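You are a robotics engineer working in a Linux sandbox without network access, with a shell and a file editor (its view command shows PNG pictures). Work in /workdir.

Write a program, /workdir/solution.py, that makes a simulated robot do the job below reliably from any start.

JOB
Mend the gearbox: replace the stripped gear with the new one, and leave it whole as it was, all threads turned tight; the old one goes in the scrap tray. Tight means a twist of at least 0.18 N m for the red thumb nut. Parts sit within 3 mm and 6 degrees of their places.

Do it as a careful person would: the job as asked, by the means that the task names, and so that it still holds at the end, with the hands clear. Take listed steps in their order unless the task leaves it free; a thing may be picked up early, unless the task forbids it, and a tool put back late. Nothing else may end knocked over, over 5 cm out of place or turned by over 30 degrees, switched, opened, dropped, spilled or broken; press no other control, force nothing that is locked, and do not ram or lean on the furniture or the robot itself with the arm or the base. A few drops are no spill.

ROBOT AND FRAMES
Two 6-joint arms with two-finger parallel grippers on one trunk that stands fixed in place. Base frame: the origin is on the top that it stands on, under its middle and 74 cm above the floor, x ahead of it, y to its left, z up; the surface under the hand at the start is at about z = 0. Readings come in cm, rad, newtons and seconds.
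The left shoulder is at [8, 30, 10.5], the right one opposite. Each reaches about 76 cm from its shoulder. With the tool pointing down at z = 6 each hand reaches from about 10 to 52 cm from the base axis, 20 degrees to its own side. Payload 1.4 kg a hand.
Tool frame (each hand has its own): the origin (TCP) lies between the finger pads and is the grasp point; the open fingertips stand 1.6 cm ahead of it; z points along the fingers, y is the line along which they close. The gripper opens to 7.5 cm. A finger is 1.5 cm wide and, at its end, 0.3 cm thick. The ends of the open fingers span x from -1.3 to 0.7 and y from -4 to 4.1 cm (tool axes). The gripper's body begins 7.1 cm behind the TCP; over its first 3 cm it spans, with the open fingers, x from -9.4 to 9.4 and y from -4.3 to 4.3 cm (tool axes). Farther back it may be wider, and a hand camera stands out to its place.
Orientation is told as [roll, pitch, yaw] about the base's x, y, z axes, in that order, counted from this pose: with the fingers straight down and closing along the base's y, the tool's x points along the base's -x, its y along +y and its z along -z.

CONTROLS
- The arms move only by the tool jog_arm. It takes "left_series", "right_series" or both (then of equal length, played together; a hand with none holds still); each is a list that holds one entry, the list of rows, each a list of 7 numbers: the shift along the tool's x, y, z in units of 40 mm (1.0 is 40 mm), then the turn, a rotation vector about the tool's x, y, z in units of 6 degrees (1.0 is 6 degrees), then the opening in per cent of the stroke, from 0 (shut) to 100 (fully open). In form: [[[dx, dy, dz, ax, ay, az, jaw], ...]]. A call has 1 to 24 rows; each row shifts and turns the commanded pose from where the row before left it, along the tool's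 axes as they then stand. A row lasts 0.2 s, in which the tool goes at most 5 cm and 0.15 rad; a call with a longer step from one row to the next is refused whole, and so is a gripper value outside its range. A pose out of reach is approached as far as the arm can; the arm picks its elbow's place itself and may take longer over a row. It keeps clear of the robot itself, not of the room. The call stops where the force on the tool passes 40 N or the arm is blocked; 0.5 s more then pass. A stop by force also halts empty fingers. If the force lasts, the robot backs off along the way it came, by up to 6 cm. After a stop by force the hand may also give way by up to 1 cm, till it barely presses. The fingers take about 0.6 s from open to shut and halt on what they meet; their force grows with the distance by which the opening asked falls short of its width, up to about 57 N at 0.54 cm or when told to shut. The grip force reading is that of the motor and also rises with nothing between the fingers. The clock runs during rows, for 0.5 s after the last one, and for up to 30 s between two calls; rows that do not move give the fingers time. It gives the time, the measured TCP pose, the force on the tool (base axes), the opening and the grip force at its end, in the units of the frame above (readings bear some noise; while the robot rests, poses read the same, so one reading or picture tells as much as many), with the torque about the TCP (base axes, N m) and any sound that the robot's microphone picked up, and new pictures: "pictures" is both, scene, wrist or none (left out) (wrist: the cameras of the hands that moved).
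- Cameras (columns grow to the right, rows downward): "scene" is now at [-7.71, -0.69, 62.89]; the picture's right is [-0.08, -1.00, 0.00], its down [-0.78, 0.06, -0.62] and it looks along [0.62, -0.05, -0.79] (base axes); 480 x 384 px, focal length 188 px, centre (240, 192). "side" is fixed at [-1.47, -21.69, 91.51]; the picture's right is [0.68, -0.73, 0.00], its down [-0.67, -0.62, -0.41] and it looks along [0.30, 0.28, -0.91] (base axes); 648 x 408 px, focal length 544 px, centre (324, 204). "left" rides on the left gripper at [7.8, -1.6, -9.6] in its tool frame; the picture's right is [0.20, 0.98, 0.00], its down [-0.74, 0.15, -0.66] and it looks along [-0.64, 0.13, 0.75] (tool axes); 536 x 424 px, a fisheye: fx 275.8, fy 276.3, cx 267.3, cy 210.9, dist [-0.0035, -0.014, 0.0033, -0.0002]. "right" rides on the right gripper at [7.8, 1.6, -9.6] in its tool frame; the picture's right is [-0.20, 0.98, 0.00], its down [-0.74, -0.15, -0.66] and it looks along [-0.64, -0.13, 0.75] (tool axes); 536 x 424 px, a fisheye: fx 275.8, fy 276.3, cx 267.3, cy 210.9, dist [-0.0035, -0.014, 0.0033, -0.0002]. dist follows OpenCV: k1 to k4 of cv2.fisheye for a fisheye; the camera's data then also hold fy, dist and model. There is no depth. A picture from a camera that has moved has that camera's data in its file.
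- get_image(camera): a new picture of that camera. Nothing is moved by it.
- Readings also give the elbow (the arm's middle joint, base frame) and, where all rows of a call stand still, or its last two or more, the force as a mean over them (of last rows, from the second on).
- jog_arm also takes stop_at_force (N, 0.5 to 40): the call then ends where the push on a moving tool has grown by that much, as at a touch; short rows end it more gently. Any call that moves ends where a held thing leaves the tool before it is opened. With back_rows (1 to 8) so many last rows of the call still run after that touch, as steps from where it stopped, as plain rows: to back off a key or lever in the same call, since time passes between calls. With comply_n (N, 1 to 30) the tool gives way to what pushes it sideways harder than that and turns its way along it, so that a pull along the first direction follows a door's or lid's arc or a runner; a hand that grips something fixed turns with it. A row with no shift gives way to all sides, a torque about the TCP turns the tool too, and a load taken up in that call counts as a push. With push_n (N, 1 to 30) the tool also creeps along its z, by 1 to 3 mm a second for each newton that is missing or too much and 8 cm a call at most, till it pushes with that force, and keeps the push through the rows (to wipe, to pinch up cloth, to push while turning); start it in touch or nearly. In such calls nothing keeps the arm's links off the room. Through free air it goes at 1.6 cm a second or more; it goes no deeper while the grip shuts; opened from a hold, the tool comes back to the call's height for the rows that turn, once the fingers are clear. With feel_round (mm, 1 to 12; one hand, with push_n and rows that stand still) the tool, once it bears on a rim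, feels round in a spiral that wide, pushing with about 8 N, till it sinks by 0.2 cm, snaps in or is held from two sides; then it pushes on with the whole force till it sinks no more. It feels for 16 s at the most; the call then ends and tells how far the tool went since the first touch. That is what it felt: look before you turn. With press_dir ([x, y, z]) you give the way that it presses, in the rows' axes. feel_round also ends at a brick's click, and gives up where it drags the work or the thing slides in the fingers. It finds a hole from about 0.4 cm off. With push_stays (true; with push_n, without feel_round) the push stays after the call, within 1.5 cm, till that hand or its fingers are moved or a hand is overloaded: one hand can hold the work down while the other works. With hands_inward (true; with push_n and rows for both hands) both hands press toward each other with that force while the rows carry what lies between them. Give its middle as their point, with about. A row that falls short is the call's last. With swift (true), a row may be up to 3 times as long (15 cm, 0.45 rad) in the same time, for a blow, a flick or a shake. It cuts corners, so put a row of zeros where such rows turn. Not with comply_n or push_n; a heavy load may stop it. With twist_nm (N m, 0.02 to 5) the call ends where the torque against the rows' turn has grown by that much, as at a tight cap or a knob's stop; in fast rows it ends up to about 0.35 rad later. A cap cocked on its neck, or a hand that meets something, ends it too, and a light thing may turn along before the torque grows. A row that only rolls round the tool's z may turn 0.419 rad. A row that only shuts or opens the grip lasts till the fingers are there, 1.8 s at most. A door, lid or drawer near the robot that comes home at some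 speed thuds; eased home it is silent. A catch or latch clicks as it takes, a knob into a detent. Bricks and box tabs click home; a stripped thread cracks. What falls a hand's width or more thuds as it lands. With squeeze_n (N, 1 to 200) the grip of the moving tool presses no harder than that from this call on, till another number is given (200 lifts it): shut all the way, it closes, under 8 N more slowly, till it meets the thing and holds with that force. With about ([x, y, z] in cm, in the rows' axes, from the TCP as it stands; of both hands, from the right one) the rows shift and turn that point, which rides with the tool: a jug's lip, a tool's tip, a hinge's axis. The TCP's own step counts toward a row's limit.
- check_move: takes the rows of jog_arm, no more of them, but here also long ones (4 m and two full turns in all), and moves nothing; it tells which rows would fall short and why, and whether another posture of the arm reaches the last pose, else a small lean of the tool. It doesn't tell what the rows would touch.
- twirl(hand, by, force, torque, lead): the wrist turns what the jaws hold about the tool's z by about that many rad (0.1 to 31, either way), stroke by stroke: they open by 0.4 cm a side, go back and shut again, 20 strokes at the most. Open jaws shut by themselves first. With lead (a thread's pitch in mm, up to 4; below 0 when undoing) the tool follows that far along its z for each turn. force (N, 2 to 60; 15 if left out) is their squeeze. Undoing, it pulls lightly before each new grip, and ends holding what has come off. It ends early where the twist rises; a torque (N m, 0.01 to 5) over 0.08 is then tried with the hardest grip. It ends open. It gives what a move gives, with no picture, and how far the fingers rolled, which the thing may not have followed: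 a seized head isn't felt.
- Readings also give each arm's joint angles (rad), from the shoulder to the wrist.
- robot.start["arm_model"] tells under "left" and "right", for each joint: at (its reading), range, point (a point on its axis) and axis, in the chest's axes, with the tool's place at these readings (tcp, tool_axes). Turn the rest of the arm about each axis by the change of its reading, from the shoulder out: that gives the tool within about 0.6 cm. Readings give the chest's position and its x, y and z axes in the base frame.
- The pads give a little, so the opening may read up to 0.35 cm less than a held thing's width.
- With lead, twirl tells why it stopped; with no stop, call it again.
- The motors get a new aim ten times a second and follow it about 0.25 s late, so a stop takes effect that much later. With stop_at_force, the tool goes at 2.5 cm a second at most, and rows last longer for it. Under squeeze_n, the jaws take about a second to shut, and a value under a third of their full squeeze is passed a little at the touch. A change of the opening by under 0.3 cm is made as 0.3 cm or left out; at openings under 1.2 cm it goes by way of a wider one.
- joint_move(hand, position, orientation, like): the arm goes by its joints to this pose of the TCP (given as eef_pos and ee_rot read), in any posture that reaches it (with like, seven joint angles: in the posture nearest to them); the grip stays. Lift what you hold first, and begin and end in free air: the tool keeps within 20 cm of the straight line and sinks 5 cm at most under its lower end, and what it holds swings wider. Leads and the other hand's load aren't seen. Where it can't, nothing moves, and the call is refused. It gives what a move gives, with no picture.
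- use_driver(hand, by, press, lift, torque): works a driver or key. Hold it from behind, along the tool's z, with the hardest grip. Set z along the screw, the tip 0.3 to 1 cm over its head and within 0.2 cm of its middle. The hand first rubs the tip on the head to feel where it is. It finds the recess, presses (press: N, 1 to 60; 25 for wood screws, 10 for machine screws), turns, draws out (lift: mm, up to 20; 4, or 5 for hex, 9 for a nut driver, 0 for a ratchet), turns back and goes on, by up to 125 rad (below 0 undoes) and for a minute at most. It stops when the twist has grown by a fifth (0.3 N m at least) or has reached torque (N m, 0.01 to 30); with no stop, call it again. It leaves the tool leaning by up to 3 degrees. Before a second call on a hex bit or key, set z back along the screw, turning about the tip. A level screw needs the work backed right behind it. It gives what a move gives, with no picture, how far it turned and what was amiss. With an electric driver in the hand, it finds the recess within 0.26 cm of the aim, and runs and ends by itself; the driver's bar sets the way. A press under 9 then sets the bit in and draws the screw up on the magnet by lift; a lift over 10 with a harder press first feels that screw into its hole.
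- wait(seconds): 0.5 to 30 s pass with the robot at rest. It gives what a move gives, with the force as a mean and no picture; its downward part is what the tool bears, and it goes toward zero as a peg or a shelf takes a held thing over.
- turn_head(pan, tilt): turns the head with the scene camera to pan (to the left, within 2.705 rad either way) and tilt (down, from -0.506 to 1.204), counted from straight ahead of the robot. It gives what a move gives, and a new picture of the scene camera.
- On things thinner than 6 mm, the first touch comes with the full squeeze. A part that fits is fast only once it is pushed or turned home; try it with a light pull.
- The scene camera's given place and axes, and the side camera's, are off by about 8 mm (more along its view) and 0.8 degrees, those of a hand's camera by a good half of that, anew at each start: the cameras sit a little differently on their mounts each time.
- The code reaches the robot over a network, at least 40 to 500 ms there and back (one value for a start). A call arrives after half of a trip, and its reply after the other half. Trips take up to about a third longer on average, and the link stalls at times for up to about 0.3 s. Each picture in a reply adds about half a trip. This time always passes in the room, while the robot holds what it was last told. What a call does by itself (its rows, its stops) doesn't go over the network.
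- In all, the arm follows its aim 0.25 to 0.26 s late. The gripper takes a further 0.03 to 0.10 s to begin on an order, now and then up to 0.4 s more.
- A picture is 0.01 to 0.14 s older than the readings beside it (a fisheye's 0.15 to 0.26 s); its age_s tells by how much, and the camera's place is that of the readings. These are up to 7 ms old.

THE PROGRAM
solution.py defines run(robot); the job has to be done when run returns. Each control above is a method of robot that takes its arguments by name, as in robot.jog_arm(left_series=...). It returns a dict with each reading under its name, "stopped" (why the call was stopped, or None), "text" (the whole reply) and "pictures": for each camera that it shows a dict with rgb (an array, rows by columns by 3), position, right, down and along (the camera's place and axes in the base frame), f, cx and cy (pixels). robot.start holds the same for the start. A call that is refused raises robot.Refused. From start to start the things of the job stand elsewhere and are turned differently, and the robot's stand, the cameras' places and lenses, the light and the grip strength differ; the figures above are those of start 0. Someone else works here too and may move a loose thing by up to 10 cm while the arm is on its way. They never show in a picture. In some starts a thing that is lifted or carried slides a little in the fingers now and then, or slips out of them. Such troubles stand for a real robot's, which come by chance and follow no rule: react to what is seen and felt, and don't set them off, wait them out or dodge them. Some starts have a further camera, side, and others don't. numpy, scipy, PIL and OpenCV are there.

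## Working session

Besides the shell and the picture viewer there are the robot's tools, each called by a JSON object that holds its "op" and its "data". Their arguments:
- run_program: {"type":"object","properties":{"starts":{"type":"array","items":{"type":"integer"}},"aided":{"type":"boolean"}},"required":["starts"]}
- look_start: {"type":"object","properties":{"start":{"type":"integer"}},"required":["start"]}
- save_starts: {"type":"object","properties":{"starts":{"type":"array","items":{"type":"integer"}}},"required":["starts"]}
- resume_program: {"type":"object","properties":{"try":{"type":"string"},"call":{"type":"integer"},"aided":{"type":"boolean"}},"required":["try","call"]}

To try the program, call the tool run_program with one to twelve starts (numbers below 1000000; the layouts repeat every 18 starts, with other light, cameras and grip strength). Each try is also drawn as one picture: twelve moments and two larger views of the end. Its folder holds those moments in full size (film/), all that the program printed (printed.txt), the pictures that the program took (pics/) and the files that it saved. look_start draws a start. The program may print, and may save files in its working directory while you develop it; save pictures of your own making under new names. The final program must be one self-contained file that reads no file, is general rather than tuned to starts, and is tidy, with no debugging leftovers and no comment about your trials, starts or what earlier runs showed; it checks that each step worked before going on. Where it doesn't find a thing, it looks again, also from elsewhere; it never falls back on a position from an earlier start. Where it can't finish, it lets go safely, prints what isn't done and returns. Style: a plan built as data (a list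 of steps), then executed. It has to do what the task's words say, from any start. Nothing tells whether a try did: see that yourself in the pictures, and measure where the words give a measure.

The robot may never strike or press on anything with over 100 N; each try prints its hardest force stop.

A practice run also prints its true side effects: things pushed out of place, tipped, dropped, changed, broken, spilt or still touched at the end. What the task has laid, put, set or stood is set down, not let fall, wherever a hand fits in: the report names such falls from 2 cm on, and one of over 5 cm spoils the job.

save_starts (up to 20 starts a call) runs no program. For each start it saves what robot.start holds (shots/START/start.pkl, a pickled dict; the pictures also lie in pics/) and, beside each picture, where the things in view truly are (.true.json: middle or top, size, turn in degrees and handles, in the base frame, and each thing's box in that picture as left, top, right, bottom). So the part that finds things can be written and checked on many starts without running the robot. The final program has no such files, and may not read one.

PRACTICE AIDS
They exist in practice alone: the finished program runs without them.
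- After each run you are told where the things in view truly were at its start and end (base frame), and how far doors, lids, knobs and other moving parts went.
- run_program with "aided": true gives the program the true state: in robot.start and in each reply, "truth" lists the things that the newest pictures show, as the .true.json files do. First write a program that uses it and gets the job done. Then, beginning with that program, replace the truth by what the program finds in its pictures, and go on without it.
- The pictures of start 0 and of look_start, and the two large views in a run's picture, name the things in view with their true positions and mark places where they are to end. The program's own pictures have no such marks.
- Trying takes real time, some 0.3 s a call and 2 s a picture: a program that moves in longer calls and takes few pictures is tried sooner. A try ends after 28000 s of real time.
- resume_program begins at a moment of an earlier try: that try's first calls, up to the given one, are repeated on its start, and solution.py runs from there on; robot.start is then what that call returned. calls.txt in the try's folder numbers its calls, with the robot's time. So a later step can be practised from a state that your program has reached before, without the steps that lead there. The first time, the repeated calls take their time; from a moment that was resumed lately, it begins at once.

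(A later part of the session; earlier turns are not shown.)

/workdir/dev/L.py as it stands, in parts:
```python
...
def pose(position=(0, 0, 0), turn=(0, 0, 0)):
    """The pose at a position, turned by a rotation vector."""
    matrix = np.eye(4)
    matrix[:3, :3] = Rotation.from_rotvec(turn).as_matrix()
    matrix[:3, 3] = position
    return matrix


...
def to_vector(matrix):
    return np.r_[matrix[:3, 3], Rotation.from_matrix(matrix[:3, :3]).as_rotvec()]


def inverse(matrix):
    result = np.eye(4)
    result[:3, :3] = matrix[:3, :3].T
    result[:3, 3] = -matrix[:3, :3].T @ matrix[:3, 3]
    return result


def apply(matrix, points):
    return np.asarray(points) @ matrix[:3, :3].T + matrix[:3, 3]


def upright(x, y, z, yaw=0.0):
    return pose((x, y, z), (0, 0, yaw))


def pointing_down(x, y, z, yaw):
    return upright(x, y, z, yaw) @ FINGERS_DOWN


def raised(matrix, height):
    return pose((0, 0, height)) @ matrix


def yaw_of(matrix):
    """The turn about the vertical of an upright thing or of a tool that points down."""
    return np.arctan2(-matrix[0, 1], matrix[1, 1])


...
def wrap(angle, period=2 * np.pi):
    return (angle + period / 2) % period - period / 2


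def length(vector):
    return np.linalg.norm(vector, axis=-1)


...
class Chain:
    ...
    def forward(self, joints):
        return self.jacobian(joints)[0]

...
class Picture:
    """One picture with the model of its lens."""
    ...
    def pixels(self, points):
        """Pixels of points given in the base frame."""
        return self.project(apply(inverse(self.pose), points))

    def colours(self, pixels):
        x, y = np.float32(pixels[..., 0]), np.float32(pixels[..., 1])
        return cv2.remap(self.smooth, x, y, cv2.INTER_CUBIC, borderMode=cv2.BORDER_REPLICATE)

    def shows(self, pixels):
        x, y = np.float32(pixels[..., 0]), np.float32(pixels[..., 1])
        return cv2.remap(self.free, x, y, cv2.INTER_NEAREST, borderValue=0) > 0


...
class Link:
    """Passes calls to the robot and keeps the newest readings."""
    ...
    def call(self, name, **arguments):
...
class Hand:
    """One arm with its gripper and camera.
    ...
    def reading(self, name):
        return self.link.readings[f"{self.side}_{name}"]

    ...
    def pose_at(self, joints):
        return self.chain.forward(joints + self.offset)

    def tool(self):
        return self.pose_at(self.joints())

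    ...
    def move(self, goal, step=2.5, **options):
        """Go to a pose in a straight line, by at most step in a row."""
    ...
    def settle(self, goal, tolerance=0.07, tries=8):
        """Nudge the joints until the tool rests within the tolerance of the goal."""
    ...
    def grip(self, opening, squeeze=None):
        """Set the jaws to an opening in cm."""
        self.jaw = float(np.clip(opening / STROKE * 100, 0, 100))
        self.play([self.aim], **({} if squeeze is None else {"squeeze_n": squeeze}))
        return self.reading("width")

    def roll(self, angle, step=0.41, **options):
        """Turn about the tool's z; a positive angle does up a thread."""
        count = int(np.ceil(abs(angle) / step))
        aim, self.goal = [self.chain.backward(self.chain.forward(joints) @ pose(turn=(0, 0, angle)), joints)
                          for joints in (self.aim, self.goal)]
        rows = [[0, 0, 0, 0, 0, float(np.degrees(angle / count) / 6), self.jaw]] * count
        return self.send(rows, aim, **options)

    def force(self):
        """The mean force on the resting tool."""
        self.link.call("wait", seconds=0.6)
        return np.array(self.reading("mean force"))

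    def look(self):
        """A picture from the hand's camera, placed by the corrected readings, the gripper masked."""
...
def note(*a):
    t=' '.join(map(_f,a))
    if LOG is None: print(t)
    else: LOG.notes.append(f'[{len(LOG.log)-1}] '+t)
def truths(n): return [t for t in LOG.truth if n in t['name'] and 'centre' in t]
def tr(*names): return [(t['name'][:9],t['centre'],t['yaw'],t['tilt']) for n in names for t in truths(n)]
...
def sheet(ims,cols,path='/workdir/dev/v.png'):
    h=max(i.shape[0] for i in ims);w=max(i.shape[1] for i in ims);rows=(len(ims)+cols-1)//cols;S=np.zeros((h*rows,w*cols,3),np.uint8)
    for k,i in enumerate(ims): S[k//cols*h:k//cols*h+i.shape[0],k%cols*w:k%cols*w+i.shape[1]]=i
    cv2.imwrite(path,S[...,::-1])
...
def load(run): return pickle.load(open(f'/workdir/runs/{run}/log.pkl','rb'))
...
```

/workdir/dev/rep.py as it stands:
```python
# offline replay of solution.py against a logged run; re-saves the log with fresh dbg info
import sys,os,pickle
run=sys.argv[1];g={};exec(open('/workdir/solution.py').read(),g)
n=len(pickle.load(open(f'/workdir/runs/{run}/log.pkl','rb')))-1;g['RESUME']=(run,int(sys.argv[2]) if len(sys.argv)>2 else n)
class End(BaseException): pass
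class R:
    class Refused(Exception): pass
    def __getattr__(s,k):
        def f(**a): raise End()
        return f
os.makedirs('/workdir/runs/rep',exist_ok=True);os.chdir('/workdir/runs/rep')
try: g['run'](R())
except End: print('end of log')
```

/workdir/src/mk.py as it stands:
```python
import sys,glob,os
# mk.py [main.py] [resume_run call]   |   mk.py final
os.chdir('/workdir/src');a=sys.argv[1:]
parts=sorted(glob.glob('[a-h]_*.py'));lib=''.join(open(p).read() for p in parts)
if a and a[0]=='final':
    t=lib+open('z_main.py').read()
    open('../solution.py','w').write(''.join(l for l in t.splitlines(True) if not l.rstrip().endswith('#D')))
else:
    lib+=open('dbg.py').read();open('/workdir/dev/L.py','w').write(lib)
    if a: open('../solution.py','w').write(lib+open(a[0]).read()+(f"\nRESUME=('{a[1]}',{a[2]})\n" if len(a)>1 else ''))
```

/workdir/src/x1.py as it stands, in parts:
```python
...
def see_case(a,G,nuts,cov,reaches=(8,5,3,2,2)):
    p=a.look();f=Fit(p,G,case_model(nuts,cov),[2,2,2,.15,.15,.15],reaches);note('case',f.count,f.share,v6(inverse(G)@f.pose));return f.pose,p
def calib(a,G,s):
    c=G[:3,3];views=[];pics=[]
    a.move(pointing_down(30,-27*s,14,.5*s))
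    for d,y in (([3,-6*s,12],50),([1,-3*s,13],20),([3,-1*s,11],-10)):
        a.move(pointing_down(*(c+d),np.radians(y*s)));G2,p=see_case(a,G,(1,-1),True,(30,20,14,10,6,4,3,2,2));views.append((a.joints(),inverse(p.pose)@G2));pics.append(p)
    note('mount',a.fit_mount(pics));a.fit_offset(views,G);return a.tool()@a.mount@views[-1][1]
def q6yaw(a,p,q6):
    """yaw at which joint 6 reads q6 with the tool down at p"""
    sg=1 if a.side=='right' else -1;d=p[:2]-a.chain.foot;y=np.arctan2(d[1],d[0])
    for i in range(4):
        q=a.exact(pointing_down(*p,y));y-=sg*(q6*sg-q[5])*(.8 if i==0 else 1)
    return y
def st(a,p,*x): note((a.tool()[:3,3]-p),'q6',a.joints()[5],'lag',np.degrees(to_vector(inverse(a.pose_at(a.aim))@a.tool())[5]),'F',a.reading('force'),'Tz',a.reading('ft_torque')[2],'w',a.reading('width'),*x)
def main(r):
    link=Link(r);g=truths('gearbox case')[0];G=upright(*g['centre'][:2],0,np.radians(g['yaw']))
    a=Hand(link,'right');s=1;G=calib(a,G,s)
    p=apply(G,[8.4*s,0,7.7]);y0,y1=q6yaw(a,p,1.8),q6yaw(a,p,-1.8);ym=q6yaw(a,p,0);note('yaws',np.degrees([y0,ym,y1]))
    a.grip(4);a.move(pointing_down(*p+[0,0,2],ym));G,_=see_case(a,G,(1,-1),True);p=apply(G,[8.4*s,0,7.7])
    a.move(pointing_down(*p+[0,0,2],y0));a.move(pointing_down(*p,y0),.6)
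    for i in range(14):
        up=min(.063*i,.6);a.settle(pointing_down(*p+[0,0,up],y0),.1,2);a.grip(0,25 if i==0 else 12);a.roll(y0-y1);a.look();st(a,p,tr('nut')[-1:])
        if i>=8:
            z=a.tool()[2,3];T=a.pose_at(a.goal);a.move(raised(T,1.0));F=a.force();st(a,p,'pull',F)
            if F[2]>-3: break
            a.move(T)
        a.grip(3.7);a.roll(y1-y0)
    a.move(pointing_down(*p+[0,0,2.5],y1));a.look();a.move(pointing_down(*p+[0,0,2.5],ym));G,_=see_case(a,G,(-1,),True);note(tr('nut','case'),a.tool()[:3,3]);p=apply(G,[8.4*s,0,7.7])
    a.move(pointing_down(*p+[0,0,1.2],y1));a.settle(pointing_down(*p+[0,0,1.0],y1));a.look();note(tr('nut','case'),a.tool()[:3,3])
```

View /workdir/dev/v.png

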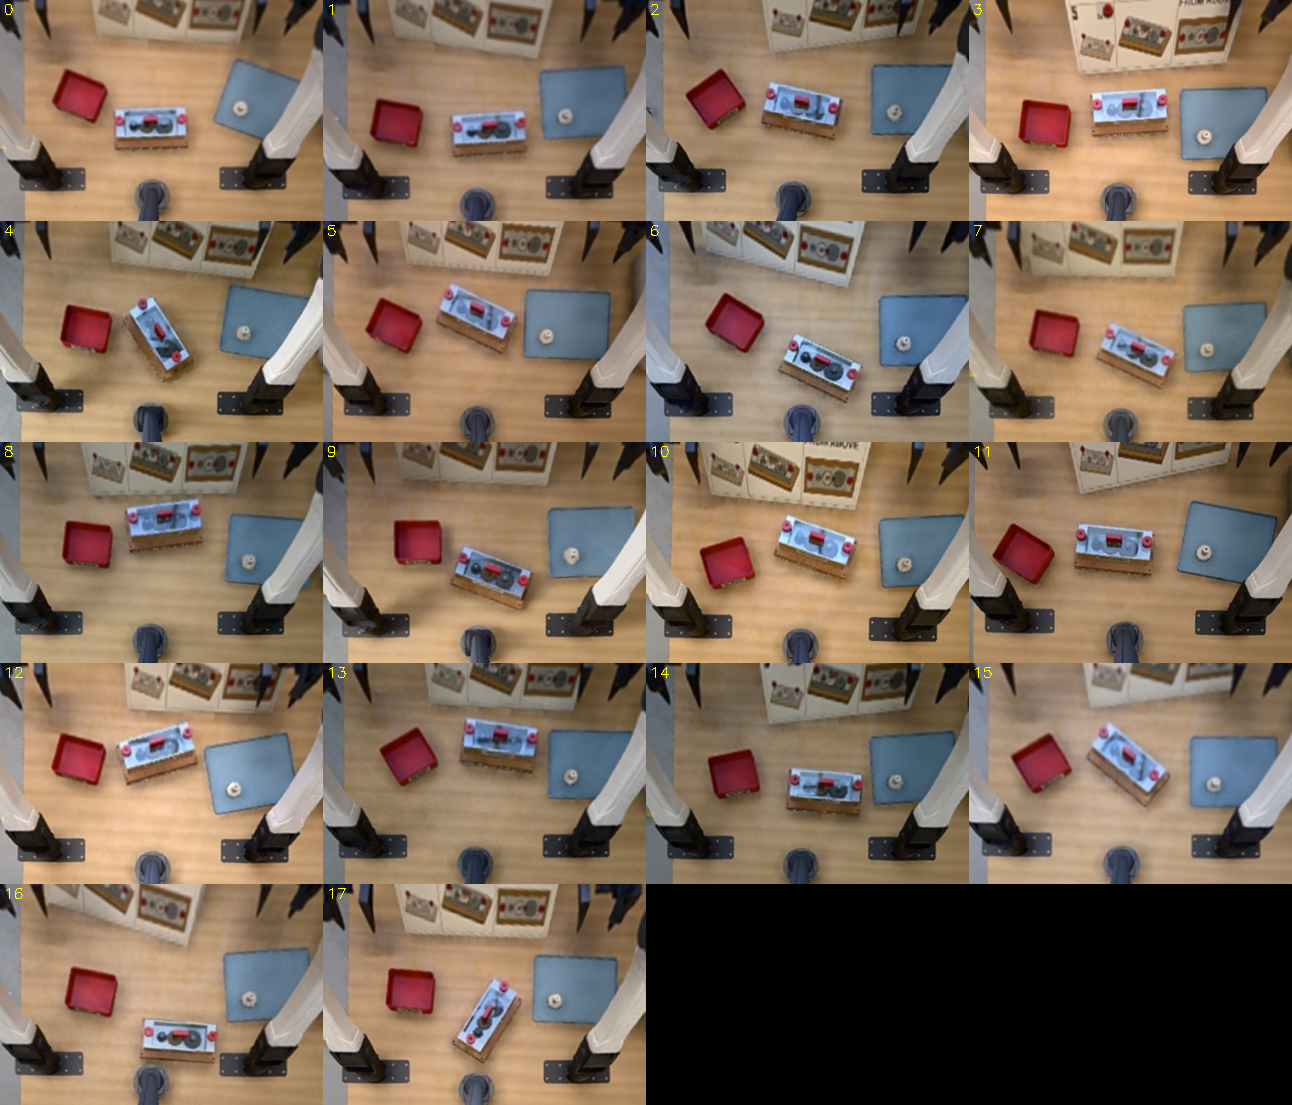

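```bash
cd /workdir/src; python3 - <<'E'
import json,glob,pickle,numpy as np
for s in range(18):
    seen={}
    for f in sorted(glob.glob(f'/workdir/shots/{s}/pics/*.true.json')):
        for t in json.load(open(f))['things']:
            if 'centre' in t: seen[t['name']]=t
    g=seen['gearbox case'];l=seen['gearbox leaflet']
    print(s,g['centre'][:2],g['yaw'],'leaf',l['centre'][:2],l['size'],l['yaw'],'new',seen['new gear']['centre'][:2],'scrap',seen['scrap tray']['centre'][:2])
E
python3 - <<'E'
s=open('/workdir/src/x1.py').read()
open('/workdir/src/x3.py','w').write(s[:s.index('def main')]+'''
def tp(t,z): return upright(*t['centre'][:2],z,np.radians(t['yaw']))
class J: pass
def goto(a,T,z=None):
    p=a.pose_at(a.goal);z=z or max(p[2,3],T[2,3])
    if z>p[2,3]+.2: a.move(raised(p,z-p[2,3]),1.5)
    a.move(raised(T,z-T[2,3]))
    if z>T[2,3]+.2: a.move(T,1.5)
def case(a,big=False):
    a.G,p=see_case(a,a.G,J.nuts,J.cov,(20,14,10,6,4,3,2,2) if big else (8,5,3,2,2));return p
def unscrew(a,s):
    p=apply(a.G,[8.4*s,0,7.8]);y0,y1,ym=[q6yaw(a,p,q) for q in (1.8,-1.8,0)]
    a.grip(4);goto(a,pointing_down(*p+[0,0,2],y0));case(a,1);p=apply(a.G,[8.4*s,0,7.8]);a.move(pointing_down(*p,y0),.6)
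    for i in range(14):
        up=min(.063*i,.6);a.settle(pointing_down(*p+[0,0,up],y0),.12,1);a.grip(0,25);a.roll(y0-y1)
        if i>=9:
            T=a.pose_at(a.goal);a.move(raised(T,1.0));F=a.force();st(a,p,'pull',F)
            if F[2]>-3: break
            a.move(T)
        a.grip(3.7);a.roll(y1-y0)
    a.grip(0,200);J.nuts=tuple(n for n in J.nuts if n!=s)
def put(a,T,name,op):
    goto(a,raised(T,1.5));a.look();a.move(raised(T,-.3),.4);note('put',name,a.force(),a.tool()[:3,3]-T[:3,3],a.reading('width'));a.look();a.grip(op);a.look();note(tr(name));a.move(raised(T,4),1);a.look();note(tr(name))
def pick(a,T,op,name,z=11):
    a.grip(op);goto(a,raised(T,5),max(z,T[2,3]+5));a.look();a.move(raised(T,1.5),1.2);a.look();a.move(T,.5);a.settle(T,.07,4);a.look();note('pick',name,a.grip(0,200),tr(name));a.look()
def press(a,T,clear,name):
    a.move(raised(T,clear+.8),1);a.settle(raised(T,clear+.3),.05);case(a);note('above',a.tool()[:3,3]-T[:3,3],tr(name,'case'))
    a.move(raised(T,-.8),.25);F=a.force();e=a.tool()[:3,3]-T[:3,3];case(a);note('pressed',e,F,tr(name,'case'));return e[2]
def main(r):
    link=Link(r);G=tp(truths('gearbox case')[0],0);new=tp(truths('new gear')[0],.4);scrap=tp(truths('scrap tray')[0],.4)
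    R,Lh=Hand(link,'right'),Hand(link,'left');J.nuts=(1,-1);J.cov=True;gy=yaw_of(G)
    rest=lambda a,s:goto(a,pointing_down(28,-30*s,14,0),14)
    spots={1:np.array([9,-15,2.1]),-1:np.array([10,14,2.1])}
    for a,s in ((R,1),(Lh,-1)):
        a.G=calib(a,G,s);unscrew(a,s);a.move(raised(a.pose_at(a.goal),1.5));a.look();p=spots[s];y=q6yaw(a,p,0)
        put(a,pointing_down(*p,y),'nut',4.2);rest(a,s)
    a=R;cy=gy+np.pi;goto(a,a.G@pose((0,0,12.5))@pointing_down(0,0,0,np.pi));case(a,1);C=pointing_down(0,0,2.45,np.pi)
    pick(a,a.G@pose((0,0,5.2))@C,3,'cover');a.move(a.G@pose((0,0,5.2+2.5))@C,.4);J.cov=False;case(a);note(tr('cover','case'))
    park=upright(G[0,3]+(13.5 if G[0,3]<22 else -15),G[1,3]-2,0,-np.pi/2);put(a,park@C,'cover',3);rest(a,1)
    a=Lh;K=lambda y:pointing_down(0,0,2.7,y);goto(a,a.G@pose((-1.16,0,7))@K(0));case(a,1);S=a.G@pose((-1.16,0,2.72))
    pick(a,S@K(0),3,'stripped');a.move(raised(S@K(0),4.2),.4);case(a);note(tr('gear'))
    put(a,pointing_down(*scrap[:2,3],3.1,q6yaw(a,scrap[:3,3]+[0,0,3],0)),'stripped',3);rest(a,-1)
    a=R;dG=a.G@inverse(G);T=pointing_down(*new[:2,3],3.1,.5);pick(a,T,3.5,'new');H=inverse(a.tool())@new
    a.move(raised(T,7),1);a.look();goto(a,a.G@pose((-1.16,0,7.2))@K(np.pi));case(a,1);note(tr('gear'))
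    J.a=a;J.K=K
    after(a,K,H,C,park,spots,R,Lh,rest)
def after(*x): pass
''')
E
python3 mk.py x3.py
```

```text
0 [20.2, 0.3] -89.0 leaf [56.7, -5.5] [42.0, 19.3, 26.5] -94.0 new [26.1, -26.0] scrap [29.7, 20.9]
1 [21.0, -3.2] -86.0 leaf [56.4, 1.7] [42.0, 19.3, 26.5] -99.0 new [26.2, -25.4] scrap [24.0, 23.1]
2 [25.5, -2.4] -102.0 leaf [55.2, -12.7] [42.0, 19.3, 26.5] -82.0 new [25.5, -29.0] scrap [28.5, 22.1]
3 [25.1, -2.9] -86.0 leaf [47.9, -8.7] [42.0, 19.3, 26.5] -85.0 new [18.7, -24.2] scrap [21.7, 20.6]
4 [23.7, -2.3] -147.0 leaf [55.0, -9.9] [42.0, 19.3, 26.5] -96.0 new [26.6, -27.4] scrap [26.4, 18.9]Traceback (most recent call last):
  File "<stdin>", line 7, in <module>
KeyError: 'gearbox leaflet'
```

{"op": "run_program", "data": {"starts": [1], "aided": true}}

```text
start 1: the program crashed; ended at 111 s after 70 calls; force stops 0; side effects: gear nut1 is still touched; picture: runs/010_start1/film.png
truly, at the start (base frame, cm): gearbox case middle [21.0, -3.2, 3.2], turned -86.0 degrees; small gear middle [20.7, 1.6, 3.9], turned -86.0 degrees; large gear middle [21.3, -6.9, 3.9], turned -86.0 degrees; new gear middle [26.2, -25.4, 1.6], turned -78.0 degrees; gearbox cover middle [21.0, -3.2, 6.4], turned -86.0 degrees; red thumb nut middle [20.5, 5.2, 6.4], turned -86.0 degrees; red thumb nut middle [21.6, -11.6, 6.4], turned -86.0 degrees; stripped gear middle [21.1, -2.0, 3.9], turned -78.0 degrees; scrap tray top [24.0, 23.1, 0.4], turned -101.0 degrees; blue spares tray middle [30.6, -31.1, 0.5], turned -86.0 degrees; scrap tray middle [24.0, 23.1, 1.6], turned -101.0 degrees; green plug middle [26.0, 43.2, 0.7], turned 180.0 degrees; blue plug middle [20.7, 43.4, 0.7], turned -180.0 degrees; yellow plug middle [15.5, 43.2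, 0.7], turned 180.0 degrees; gearbox leaflet middle [56.4, 1.7, 13.3], turned -99.0 degrees; shirt basket middle [34.0, -63.2, 4.0], turned 180.0 degrees
truly, at the end (base frame, cm): gearbox case middle [21.0, -3.2, 3.2], turned -86.0 degrees; small gear middle [20.7, 1.6, 3.9], turned -86.0 degrees; large gear middle [21.3, -6.9, 3.9], turned -86.0 degrees; new gear middle [26.2, -25.4, 1.6], turned -78.0 degrees; gearbox cover middle [21.0, -3.2, 6.4], turned -86.0 degrees; red thumb nut middle [20.5, 5.2, 6.4], turned -86.0 degrees; red thumb nut middle [8.4, -15.2, 3.3], turned -102.0 degrees; stripped gear middle [21.1, -2.0, 3.9], turned -78.0 degrees; scrap tray top [24.0, 23.1, 0.4], turned -101.0 degrees; scrap tray middle [24.0, 23.1, 1.6], turned -101.0 degrees; green plug middle [26.0, 43.2, 0.7], turned 180.0 degrees; blue plug middle [20.7, 43.4, 0.7], turned -180.0 degrees; blue spares tray middle [30.6, -31.1, 0.5], turned -86.0 degrees; yellow plug middle [15.5, 43.2, 0.7], turned 180.0 degrees; gearbox leaflet middle [56.4, 1.7, 13.3], turned -99.0 degrees
Traceback (most recent call last):
  File "solution.py", line 663, in run
    try: main(r)
         ~~~~^^^
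  File "solution.py", line 715, in main
    put(a,pointing_down(*p,y),'nut',4.2);rest(a,s)
    ~~~^^^^^^^^^^^^^^^^^^^^^^^^^^^^^^^^^
  File "solution.py", line 702, in put
    goto(a,raised(T,1.5));a.look();a.move(raised(T,-.3),.4);note('put',name,a.force(),a.tool()[:3,3]-T[:3,3],a.reading('width'));a.look();a.grip(op);a.look();note(tr(name));a.move(raised(T,4),1);a.look();note(tr(name))
    ~~~~^^^^^^^^^^^^^^^^^
  File "solution.py", line 687, in goto
    if z>T[2,3]+.2: a.move(T,1.5)
                    ~~~~~~^^^^^^^
  File "solution.py", line 507, in move
    raise Trouble(f"the {self.side} hand was stopped: {stopped}")
<run_path>.Trouble: the right hand was stopped: out of reach
```

```bash
cd /workdir/dev; tail -4 ../runs/010_start1/notes.txt; python3 - <<'E'
from L import *
L=load('010_start1');print(L[-1][2]['text'][:1100]);print(L[-2][2]['right_joint angles'],L[-2][2]['right_eef_pos'],L[-2][2]['right_ee_rot'])
E
```

```text
[55] right settle 1 [0.12 0.10 -0.10] [-0.00 -0.20 0.20]
[60] right settle 1 [0.02 0.03 0.11] [-0.10 -0.10 0.30]
[64] [-0.16 0.04 1.70] q6 -1.79 lag 0.47 F [-0.50 -0.10 -0.10] Tz -0.03 w 2.48 pull [-0.06 -0.01 -0.73]
[70] STOP right out of reach
time_s: 111.4
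left_eef_pos: [39.69, 29.52, 11.26]
left_ee_rot: [-0.01, 0.016, 0.002]
left_force: [-0.5, 0.1, 0.3]
left_ft_torque: [-0.03, 0.02, -0.01]
left_width: 7.49
left_grasp_force: 0.0
left_joint angles: [0.009, 0.44, 0.0, 1.339, 1.379, 1.56, 0.01]
left_elbow: [19.2, 29.91, 34.42]
right_eef_pos: [8.44, -15.0, 4.76]
right_ee_rot: [0.035, 0.009, 1.36]
right_force: [0.2, 0.5, 0.4]
right_ft_torque: [-0.02, 0.01, -0.03]
right_width: 2.48
right_grasp_force: 49.5
right_joint angles: [1.37, -0.243, 0.0, 2.351, 1.04, 1.536, 0.01]
right_elbow: [5.1, -34.3, 36.12]
right hand out of reach, approached as far as the arm can: row 6 (row 6: the arm would meet the robot's body; short by 0.5 cm and 0.0 rad)
right joints allow a turn about the tool's z of: [2.269, 0.0]
chest position: [-0.01, -0.0, 10.5]
chest axes: [[1.0, 0.0, 0.0], [0.0, 1.0, 0.0], [0.0, 0.0, 1.0]]
head pan, tilt: [-0.202, 1.038]
[1.363, -0.286, 0.0, 2.126, 1.314, 1.536, -0.003] [8.56, -15.13, 11.16] [0.035, 0.011, 1.367]
```

```bash
cd /workdir/src; python3 - <<'E'
s=open('/workdir/src/x1.py').read()
open('/workdir/src/x4.py','w').write(s[:s.index('def main')]+'''
def chk(a,Ts):
    Ts=[a.chain.forward(a.aim)]+Ts;steps=[to_vector(inverse(x)@y) for x,y in zip(Ts,Ts[1:])]
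    return a.link.call('check_move',right_series=[[[*map(float,np.r_[s[:3]/4,np.degrees(s[3:])/6]),a.jaw] for s in steps]])
def main(r):
    import re
    link=Link(r);a=Hand(link,'right');a.move(pointing_down(26,-15,12,.6));a.grip(4)
    o=chk(a,[pointing_down(20,-15,4,.8),pointing_down(8,-15,2,1.4),pointing_down(20,-15,4,.8)]);note(o.keys(),o['text'])
    o=chk(a,[pointing_down(20,-15,4,.8)]);note(o['text'])
    for z in (2,7.8):
      for q6 in (-1.8,-.9,0,.9,1.8):
        out=[]
        for y in (-30,-22,-16,-10,-5,0,5):
            xs=[x for x in np.arange(26,3,-1.) if np.hypot(x-6,y+30)>8]
            try: Ts=[pointing_down(x,y,z,q6yaw(a,np.array([x,y,z]),q6)) for x in xs]
            except Exception: out.append((y,'?'));continue
            t=chk(a,Ts)['text'];m=re.search(r'row (\\d+)',t);out.append((y,int(xs[int(m.group(1))-1]),'b' if 'body' in t else 'o') if m else (y,'-'))
        note(z,q6,out)
''')
E
python3 mk.py x4.py
```

```text
(no output)
```

{"op": "run_program", "data": {"starts": [1], "aided": true}}

```text
start 1: the program ran to its end; ended at 14 s after 74 calls; force stops 0; side effects: none; picture: runs/011_start1/film.png
truly, at the start (base frame, cm): gearbox case middle [21.0, -3.2, 3.2], turned -86.0 degrees; small gear middle [20.7, 1.6, 3.9], turned -86.0 degrees; large gear middle [21.3, -6.9, 3.9], turned -86.0 degrees; new gear middle [26.2, -25.4, 1.6], turned -78.0 degrees; gearbox cover middle [21.0, -3.2, 6.4], turned -86.0 degrees; red thumb nut middle [20.5, 5.2, 6.4], turned -86.0 degrees; red thumb nut middle [21.6, -11.6, 6.4], turned -86.0 degrees; stripped gear middle [21.1, -2.0, 3.9], turned -78.0 degrees; scrap tray top [24.0, 23.1, 0.4], turned -101.0 degrees; blue spares tray middle [30.6, -31.1,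 0.5], turned -86.0 degrees; scrap tray middle [24.0, 23.1, 1.6], turned -101.0 degrees; green plug middle [26.0, 43.2, 0.7], turned 180.0 degrees; blue plug middle [20.7, 43.4, 0.7], turned -180.0 degrees; yellow plug middle [15.5, 43.2, 0.7], turned 180.0 degrees; gearbox leaflet middle [56.4, 1.7, 13.3], turned -99.0 degrees; shirt basket middle [34.0, -63.2, 4.0], turned 180.0 degrees
truly, at the end (base frame, cm): gearbox case middle [21.0, -3.2, 3.2], turned -86.0 degrees; small gear middle [20.7, 1.6, 3.9], turned -86.0 degrees; large gear middle [21.3, -6.9, 3.9], turned -86.0 degrees; new gear middle [26.2, -25.4, 1.6], turned -78.0 degrees; gearbox cover middle [21.0, -3.2, 6.4], turned -86.0 degrees; red thumb nut middle [20.5, 5.2, 6.4], turned -86.0 degrees; red thumb nut middle [21.6, -11.6, 6.4], turned -86.0 degrees; stripped gear middle [21.1, -2.0, 3.9], turned -78.0 degrees; scrap tray top [24.0, 23.1, 0.4], turned -101.0 degrees; scrap tray middle [24.0, 23.1, 1.6], turned -101.0 degrees; blue spares tray middle [30.6, -31.1, 0.5], turned -86.0 degrees; green plug middle [26.0, 43.2, 0.7], turned 180.0 degrees; blue plug middle [20.7, 43.4, 0.7], turned -180.0 degrees; yellow plug middle [15.5, 43.2, 0.7], turned 180.0 degrees; gearbox leaflet middle [56.4, 1.7, 13.3], turned -99.0 degrees
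```

```bash
cd /workdir; cut -c1-500 runs/011_start1/notes.txt
```

```text
[3] dict_keys(['stopped', 'text', 'right hand would fall short', 'truth', 'pictures']) right hand would fall short: row 2, 3 (row 2: the arm would meet the robot's body; short by 4.7 cm and 0.244 rad; another posture of the arm reaches the last pose)
[4] every row is in reach
[11] 2 -1.80 [[-30 19 b] [-22 16 b] [-16 14 b] [-10 -] [-5 12 b] [0 12 b] [5 11 b]]
[18] 2 -0.90 [[-30 16 b] [-22 14 b] [-16 10 b] [-10 8 b] [-5 12 b] [0 11 b] [5 7 b]]
[25] 2 0 [[-30 22 b] [-22 19 b] [-16 13 b] [-10 6 b] [-5 8 b] [0 8 b] [5 6 b]]
[32] 2 0.90 [[-30 16 b] [-22 13 b] [-16 8 b] [-10 -] [-5 6 b] [0 10 b] [5 9 b]]
[39] 2 1.80 [[-30 19 b] [-22 16 b] [-16 10 b] [-10 -] [-5 8 b] [0 6 b] [5 6 b]]
[46] 7.80 -1.80 [[-30 18 b] [-22 15 b] [-16 -] [-10 -] [-5 5 b] [0 10 b] [5 9 b]]
[53] 7.80 -0.90 [[-30 16 b] [-22 12 b] [-16 -] [-10 5 b] [-5 8 b] [0 9 b] [5 -]]
[60] 7.80 0 [[-30 18 b] [-22 15 b] [-16 -] [-10 5 b] [-5 5 b] [0 5 b] [5 -]]
[67] 7.80 0.90 [[-30 16 b] [-22 12 b] [-16 -] [-10 -] [-5 -] [0 7 b] [5 7 b]]
[74] 7.80 1.80 [[-30 18 b] [-22 15 b] [-16 -] [-10 -] [-5 7 b] [0 -] [5 -]]
```

```bash
cd /workdir
cd dev; python3 - <<'E'
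from L import *
import json,glob
TR={}
for s in range(18):
    seen={}
    for f in sorted(glob.glob(f'/workdir/shots/{s}/pics/*.true.json')):
        for t in json.load(open(f))['things']:
            if 'centre' in t: seen[t['name']]=t
    TR[s]=seen
pickle.dump(TR,open('TR.pkl','wb'))
def lc(c): c=np.asarray(c)+8;return np.log([c[0]/c[1],c[2]/c[1],c.min()/100])
for s in range(0,18,2):
    S=pickle.load(open(f'../shots/{s}/start.pkl','rb'));p=Picture(S['pictures']['scene']);T=TR[s]
    x,y=np.mgrid[8:40:.5,-30:30:.5];tab=np.median(p.colours(p.pixels(np.dstack([x,y,0*x]))).reshape(-1,3),0)
    def at(n,z,d=(0,0),r=.8):
        c=apply(upright(*T[n]['centre'][:2],z,np.radians(T[n]['yaw'])),[*d,0]);x,y=np.mgrid[-r:r:.2,-r:r:.2];return lc(np.median(p.colours(p.pixels(np.dstack([x,y,0*x])+c)).reshape(-1,3),0))-lc(tab)
    note(s,lc(tab),'blue',at('blue spares tray',.4,r=3),'gear',at('new gear',1.2,r=1.6),'red',at('scrap tray',1,r=3),'case',at('gearbox case',5.5,r=3.5),T.get('gearbox leaflet',{}).get('centre'))
print(T['new gear'],T['scrap tray'],T['blue spares tray']['size'])
E
```

```text
0 [0.20 -0.23 0.21] blue [-0.38 0.37 -0.13] gear [-0.19 0.30 0.05] red [0.86 0.43 -0.69] case [-0.03 0.37 -0.20] [56.70 -5.50 13.30]
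2 [0.16 -0.19 0.14] blue [-0.43 0.38 -0.30] gear [-0.25 0.35 -0.18] red [0.96 0.46 -0.85] case [-0.22 0.45 -0.07] [55.20 -12.70 13.30]
4 [0.17 -0.22 0.06] blue [-0.43 0.37 -0.06] gear [-0.19 0.22 0.20] red [0.95 0.42 -0.68] case [-0.25 0.43 0.03] [55.00 -9.90 13.30]
6 [0.09 -0.09 0.31] blue [-0.44 0.36 -0.44] gear [-0.15 0.18 -0.06] red [0.86 0.47 -0.86] case [-0.09 0.32 -0.44] [54.10 4.60 13.30]
8 [0.14 -0.16 0.15] blue [-0.43 0.34 -0.28] gear [-0.20 0.28 -0.08] red [0.97 0.45 -0.83] case [-0.21 0.43 -0.19] [53.20 -3.90 13.30]
10 [0.20 -0.26 0.17] blue [-0.43 0.40 -0.20] gear [-0.18 0.25 0.20] red [0.98 0.53 -0.82] case [-0.32 0.51 0.18] [52.10 4.70 13.30]
12 [0.15 -0.17 0.40] blue [-0.34 0.32 -0.14] gear [-0.16 0.18 0.28] red [0.91 0.37 -0.83] case [-0.22 0.31 0.01] [56.30 -13.70 13.30]
14 [0.12 -0.19 -0.01] blue [-0.42 0.37 -0.26] gear [-0.16 0.20 0.27] red [1.01 0.45 -0.96] case [-0.07 0.36 0.05] [54.60 -10.10 13.30]
16 [0.17 -0.16 0.31] blue [-0.37 0.32 -0.25] gear [-0.16 0.15 0.05] red [0.74 0.36 -0.64] case [-0.05 0.23 -0.35] [55.50 7.10 13.30]
{'name': 'new gear', 'centre': [24.6, -28.1, 1.6], 'size': [4.8, 4.7, 2.4], 'yaw': -78.0, 'tilt': 0, 'foot_top_z': [0.4, 2.8], 'box': [432, 283, 455, 299]} {'name': 'scrap tray', 'centre': [25.8, 17.1, 1.6], 'size': [13.0, 11.0, 3.2], 'yaw': -101.0, 'tilt': 0, 'foot_top_z': [0.0, 3.2], 'box': [239, 240, 304, 269]} [25.0, 20.0, 1.0]
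```

```bash
cd /workdir/src; cat > e_find.py <<'E'

# ----------------------------------------------------- finding things by colour

def chroma(colours):
    """Red and blue against green, as logarithms."""
    logs = np.log(np.maximum(colours, 0) + 8)
    return logs[..., [0, 2]] - logs[..., 1:2]


def ramp(values, low, high):
    return np.clip((values - low) / (high - low), 0, 1)


class Chart:
    """A picture redrawn from above as if all of it lay at one height."""

    def __init__(self, picture, z, centre, half, cell):
        self.cell, self.z = cell, z
        steps = [np.arange(c - h, c + h, cell) for c, h in zip(centre, np.broadcast_to(half, 2))]
        self.places = np.stack(np.meshgrid(*steps, indexing="ij"), -1)
        pixels = picture.pixels(np.dstack([self.places, np.full(self.places.shape[:2], z)]))
        self.colours, self.shown = picture.colours(pixels), picture.shows(pixels)

    def commonest_chroma(self):
        values = chroma(self.colours[self.shown])
        mode = np.median(values, 0)
        for radius in (0.3, 0.2, 0.12, 0.08, 0.06, 0.06):
            mode = values[length(values - mode) <= max(radius, length(values - mode).min())].mean(0)
        return mode

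    def match(self, feature, half, border, turns):
        """For each place: how well a patch stands out from its border there, and at which turn."""
        size = int((np.hypot(*np.broadcast_to(half, 2)) + border + 0.5) / self.cell)
        offsets = np.stack(np.mgrid[-size:size + 1, -size:size + 1], -1) * self.cell
        shown = np.float32(self.shown)
        scores = []
        for yaw in turns:
            local = np.abs(offsets @ upright(0, 0, 0, yaw)[:2, :2])
            beyond = length(local) - half if np.ndim(half) == 0 else (local - half).max(-1)
            means = []
            for kernel in (beyond < 0, (beyond > 0.4) & (beyond < 0.4 + border)):
                kernel = np.float32(kernel / kernel.sum())
                total, seen = [cv2.filter2D(np.float32(layer), -1, kernel, borderType=cv2.BORDER_CONSTANT)
                               for layer in (feature * shown, shown)]
                means.append(np.where(seen > 0.35, total / np.maximum(seen, 0.35), np.nan))
            scores.append(np.nan_to_num(means[0] - means[1], nan=-1))
        return np.max(scores, 0), np.asarray(turns)[np.argmax(scores, 0)]

    def peaks(self, scores, least, apart=1.5):
        size = 2 * int(apart / self.cell) + 1
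        cells = np.argwhere((scores == ndimage.maximum_filter(scores, size)) & (scores > least))
        return sorted(map(tuple, cells), key=lambda cell: -scores[cell])


def redness(colours, table):
    return ramp(chroma(colours)[..., 0] - table[0], 0.35, 0.65)


def greyness(colours, table):
    return ramp((chroma(colours) - table) @ [-1, 1], 0.1, 0.4)


def blueness(colours, table):
    return ramp(table[0] - chroma(colours)[..., 0], 0.25, 0.38)


def whiteness(colours, table):
    return greyness(colours, table) * np.sqrt(np.maximum(colours[..., 0], 0) / 255) * (1.2 - blueness(colours, table))

E
python3 mk.py; cd ../dev; python3 - <<'E'
from L import *
TR=pickle.load(open('TR.pkl','rb'));ims=[]
for s in range(18):
    S=pickle.load(open(f'../shots/{s}/start.pkl','rb'));p=Picture(S['pictures']['scene']);T=TR[s]
    tab=Chart(p,0,(22,0),(16,28),.5).commonest_chroma();out=[s,tab]
    for n,z,f,half,b,turns in (('gearbox case',5.2,greyness,(9.4,3.5),1.5,np.arange(0,np.pi,.06)),('scrap tray',2.5,redness,(6.3,5.3),2,np.arange(0,np.pi,.1)),('new gear',1.4,whiteness,2.0,1.2,[0])):
        c=Chart(p,z,(25,0),(24,45),.4);F=f(c.colours,tab);sc,yaw=c.match(F,half,b,turns);pk=c.peaks(sc,.1,4)
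        out+=[n[:5],c.places[pk[0]]-T[n]['centre'][:2],int(wrap(np.degrees(yaw[pk[0]])-T[n]['yaw'],180)),[sc[k] for k in pk[:2]]]
        if s in (6,8,16): ims.append(np.uint8(np.dstack([np.clip(F,0,1)*255]*3))[::-1,::-1])
    note(*out)
sheet([cv2.resize(i,None,fx=1.8,fy=1.8) for i in ims],3)
E
```

```text
0 [0.22 -0.27] gearb [1.20 0.30] 1 [0.77 0.66] scrap [0.90 -0.30] 1 [0.97] new g [1.30 1.00] -78 [0.72 0.61]
1 [0.19 -0.21] gearb [-0.80 -0.20] -1 [0.71 0.66] scrap [-1.40 -0.50] 1 [0.96] new g [-1.20 -0.00] 78 [0.63 0.58]
2 [0.17 -0.24] gearb [1.10 1.80] -2 [0.74 0.67] scrap [1.30 1.70] 1 [0.94] new g [0.70 1.60] 82 [0.68 0.57]
3 [0.24 -0.27] gearb [1.10 1.10] -1 [0.71 0.69] scrap [0.90 1.20] 2 [0.92] new g [0.70 0.80] 80 [0.59 0.58]
4 [0.17 -0.29] gearb [0.50 0.90] 1 [0.81 0.67] scrap [0.60 0.10] 0 [0.98] new g [-0.40 1.60] -89 [0.78 0.53]
5 [0.23 -0.26] gearb [-0.40 -0.60] 0 [0.79 0.69] scrap [-0.50 -1.30] -1 [0.96] new g [-0.70 -0.20] 83 [0.65 0.52]
6 [0.09 -0.12] gearb [0.40 -0.80] 1 [0.78 0.67] scrap [0.20 -0.50] 0 [0.91] new g [-10.70 15.50] 81 [0.65 0.59]
7 [0.22 -0.31] gearb [-1.20 0.80] 0 [0.83 0.65] scrap [-1.60 -0.60] 1 [0.97] new g [-1.70 1.30] 79 [0.62 0.55]
8 [0.14 -0.23] gearb [0.90 1.00] -1 [0.73 0.68] scrap [0.70 0.80] 1 [0.96] new g [0.60 1.50] 86 [0.64 0.56]
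9 [0.20 -0.27] gearb [0.20 -0.10] 0 [0.69 0.68] scrap [0.20 -0.30] 1 [0.96 0.10] new g [-0.00 -0.10] 81 [0.70 0.54]
10 [0.21 -0.28] gearb [-0.70 -0.70] 0 [0.79 0.66] scrap [-0.20 -0.50] 0 [0.96] new g [-1.10 -0.50] 78 [0.66 0.47]
11 [0.20 -0.26] gearb [16.20 40.40] -84 [0.81 0.69] scrap [2.00 -0.20] -1 [0.84] new g [1.50 -1.50] -88 [0.66 0.56]
12 [0.20 -0.24] gearb [-1.10 -0.00] 0 [0.79 0.67] scrap [-1.40 -0.20] 0 [0.95] new g [-1.30 0.50] 72 [0.73 0.55]
13 [0.15 -0.23] gearb [-0.00 0.40] 0 [0.71 0.67] scrap [0.30 0.30] 0 [0.95] new g [-0.00 1.10] 83 [0.66 0.55]
14 [0.14 -0.24] gearb [-0.50 -0.30] 0 [0.76 0.66] scrap [-0.70 -0.90] 1 [0.96] new g [-1.10 -0.30] 78 [0.64 0.52]
15 [0.14 -0.16] gearb [0.80 -0.50] -2 [0.67 0.66] scrap [1.40 0.70] -1 [0.95] new g [16.30 28.90] 81 [0.63 0.62]
16 [0.18 -0.21] gearb [1.00 0.70] 0 [0.79 0.65] scrap [1.20 0.30] 1 [0.95] new g [-11.60 29.10] 78 [0.73 0.64]
17 [0.20 -0.24] gearb [-1.30 -0.00] 0 [0.84 0.66] scrap [-1.50 -0.50] 0 [0.97] new g [-1.70 0.70] 84 [0.67 0.65]
```

View /workdir/dev/v.png

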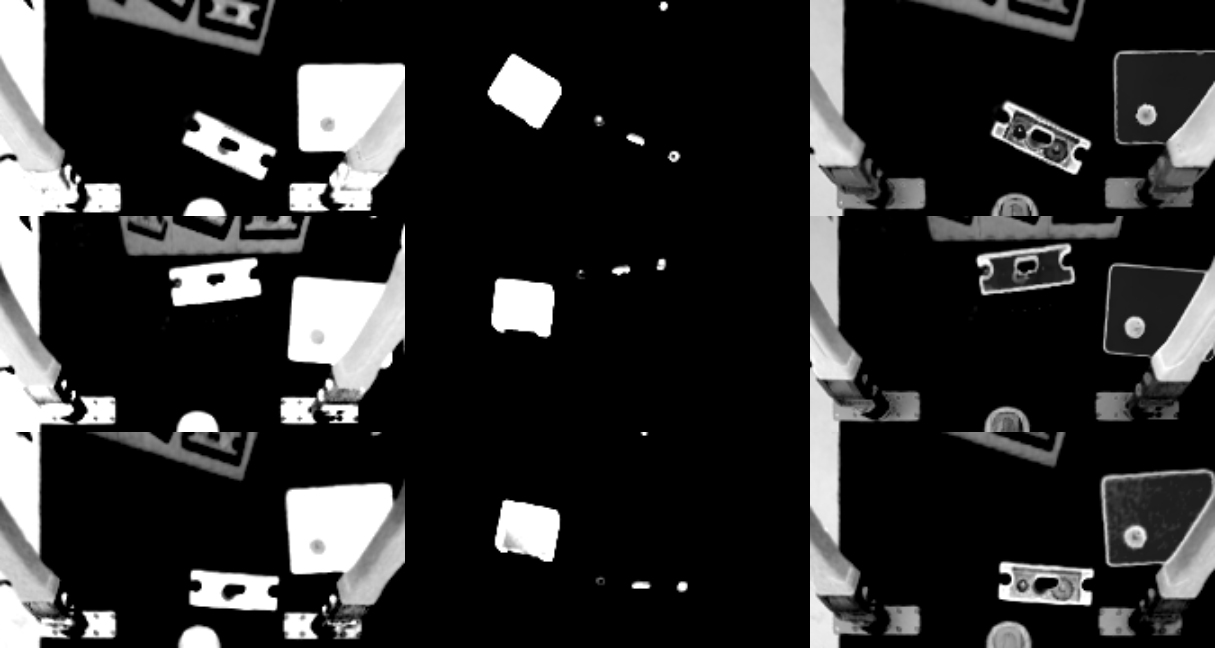

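```bash
cd /workdir/src; python3 - <<'E'
s=open('x3.py').read()
s=s.replace("spots={1:np.array([9,-15,2.1]),-1:np.array([10,14,2.1])}","spots={1:np.array([34,-28,2.5]),-1:np.array([14,12,2.1])}")
s=s.replace("def after(*x): pass",'''def after(a,K,H,C,park,spots,R,Lh,rest):
    new=np.radians(truths('new gear')[0]['yaw']);S=a.G@pose((-1.16,0,2.72));gy=np.radians(truths('gearbox case')[0]['yaw'])
    d=wrap(gy+np.radians(8.2)-new,2*np.pi/22);note('phase',np.degrees(d));T=S@K(np.pi+d)
    e=press(a,T,2.4,'new')
    for w in (.12,-.24,.12):
        if e<.2: break
        a.roll(w,.04);a.force();e=a.tool()[2,3]-T[2,3];note('wiggle',e,a.reading('mean force'));case(a);note(tr('gear'))
    a.move(raised(T,-.2),.3);a.grip(3);a.move(raised(T,5),1);case(a);note(tr('gear'))
    pick(a,park@C,3,'cover');a.move(raised(park@C,8),1);a.look();T=a.G@pose((0,0,5.2))@C;goto(a,raised(T,3));case(a,1);T=a.G@pose((0,0,5.2))@C
    e=press(a,T,1.2,'cover');a.move(raised(T,-.2),.3);a.grip(3);J.cov=True;a.move(raised(T,4),1);case(a);note(tr('cover','case'))
''')
open('x3.py','w').write(s)
E
python3 mk.py x3.py 010_start1 67; python3 ../dev/rep.py 010_start1 67
```

```text
end of log
```

{"op": "resume_program", "data": {"try": "010_start1", "call": 67, "aided": true}}

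```text
start 1: the program ran to its end; ended at 445 s after 274 calls; force stops 0; side effects: none; picture: runs/012_start1/film.png
truly, at the start (base frame, cm): gearbox case middle [21.0, -3.2, 3.2], turned -86.0 degrees; small gear middle [20.7, 1.6, 3.9], turned -86.0 degrees; large gear middle [21.3, -6.9, 3.9], turned -86.0 degrees; new gear middle [26.2, -25.4, 1.6], turned -78.0 degrees; gearbox cover middle [21.0, -3.2, 6.4], turned -86.0 degrees; red thumb nut middle [20.5, 5.2, 6.4], turned -86.0 degrees; red thumb nut middle [21.6, -11.6, 6.4], turned -86.0 degrees; stripped gear middle [21.1, -2.0, 3.9], turned -78.0 degrees; scrap tray top [24.0, 23.1, 0.4], turned -101.0 degrees; blue spares tray middle [30.6, -31.1, 0.5], turned -86.0 degrees; scrap tray middle [24.0, 23.1, 1.6], turned -101.0 degrees; green plug middle [26.0, 43.2, 0.7], turned 180.0 degrees; blue plug middle [20.7, 43.4, 0.7], turned -180.0 degrees; yellow plug middle [15.5, 43.2, 0.7], turned 180.0 degrees; gearbox leaflet middle [56.4, 1.7, 13.3], turned -99.0 degrees; shirt basket middle [34.0, -63.2, 4.0], turned 180.0 degrees
truly, at the end (base frame, cm): gearbox case middle [21.0, -3.2, 3.2], turned -86.0 degrees; small gear middle [20.7, 1.6, 3.9], turned -86.0 degrees; large gear middle [21.3, -6.9, 3.9], turned -86.0 degrees; new gear middle [20.9, -2.0, 3.9], turned -12.0 degrees; gearbox cover middle [21.0, -3.1, 6.4], turned -87.0 degrees; red thumb nut middle [14.0, 12.3, 0.7], turned -154.0 degrees; red thumb nut middle [33.5, -27.8, 1.1], turned -176.0 degrees; stripped gear middle [24.2, 23.3, 1.6], turned -10.0 degrees; scrap tray top [24.0, 23.1, 0.4], turned -101.0 degrees; scrap tray middle [24.0, 23.1, 1.6], turned -101.0 degrees; green plug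 middle [26.0, 43.2, 0.7], turned 180.0 degrees; blue plug middle [20.7, 43.4, 0.7], turned -180.0 degrees; yellow plug middle [15.5, 43.2, 0.7], turned 180.0 degrees; blue spares tray middle [30.6, -31.1, 0.5], turned -86.0 degrees; gearbox leaflet middle [56.4, 1.7, 13.3], turned -99.0 degrees
```

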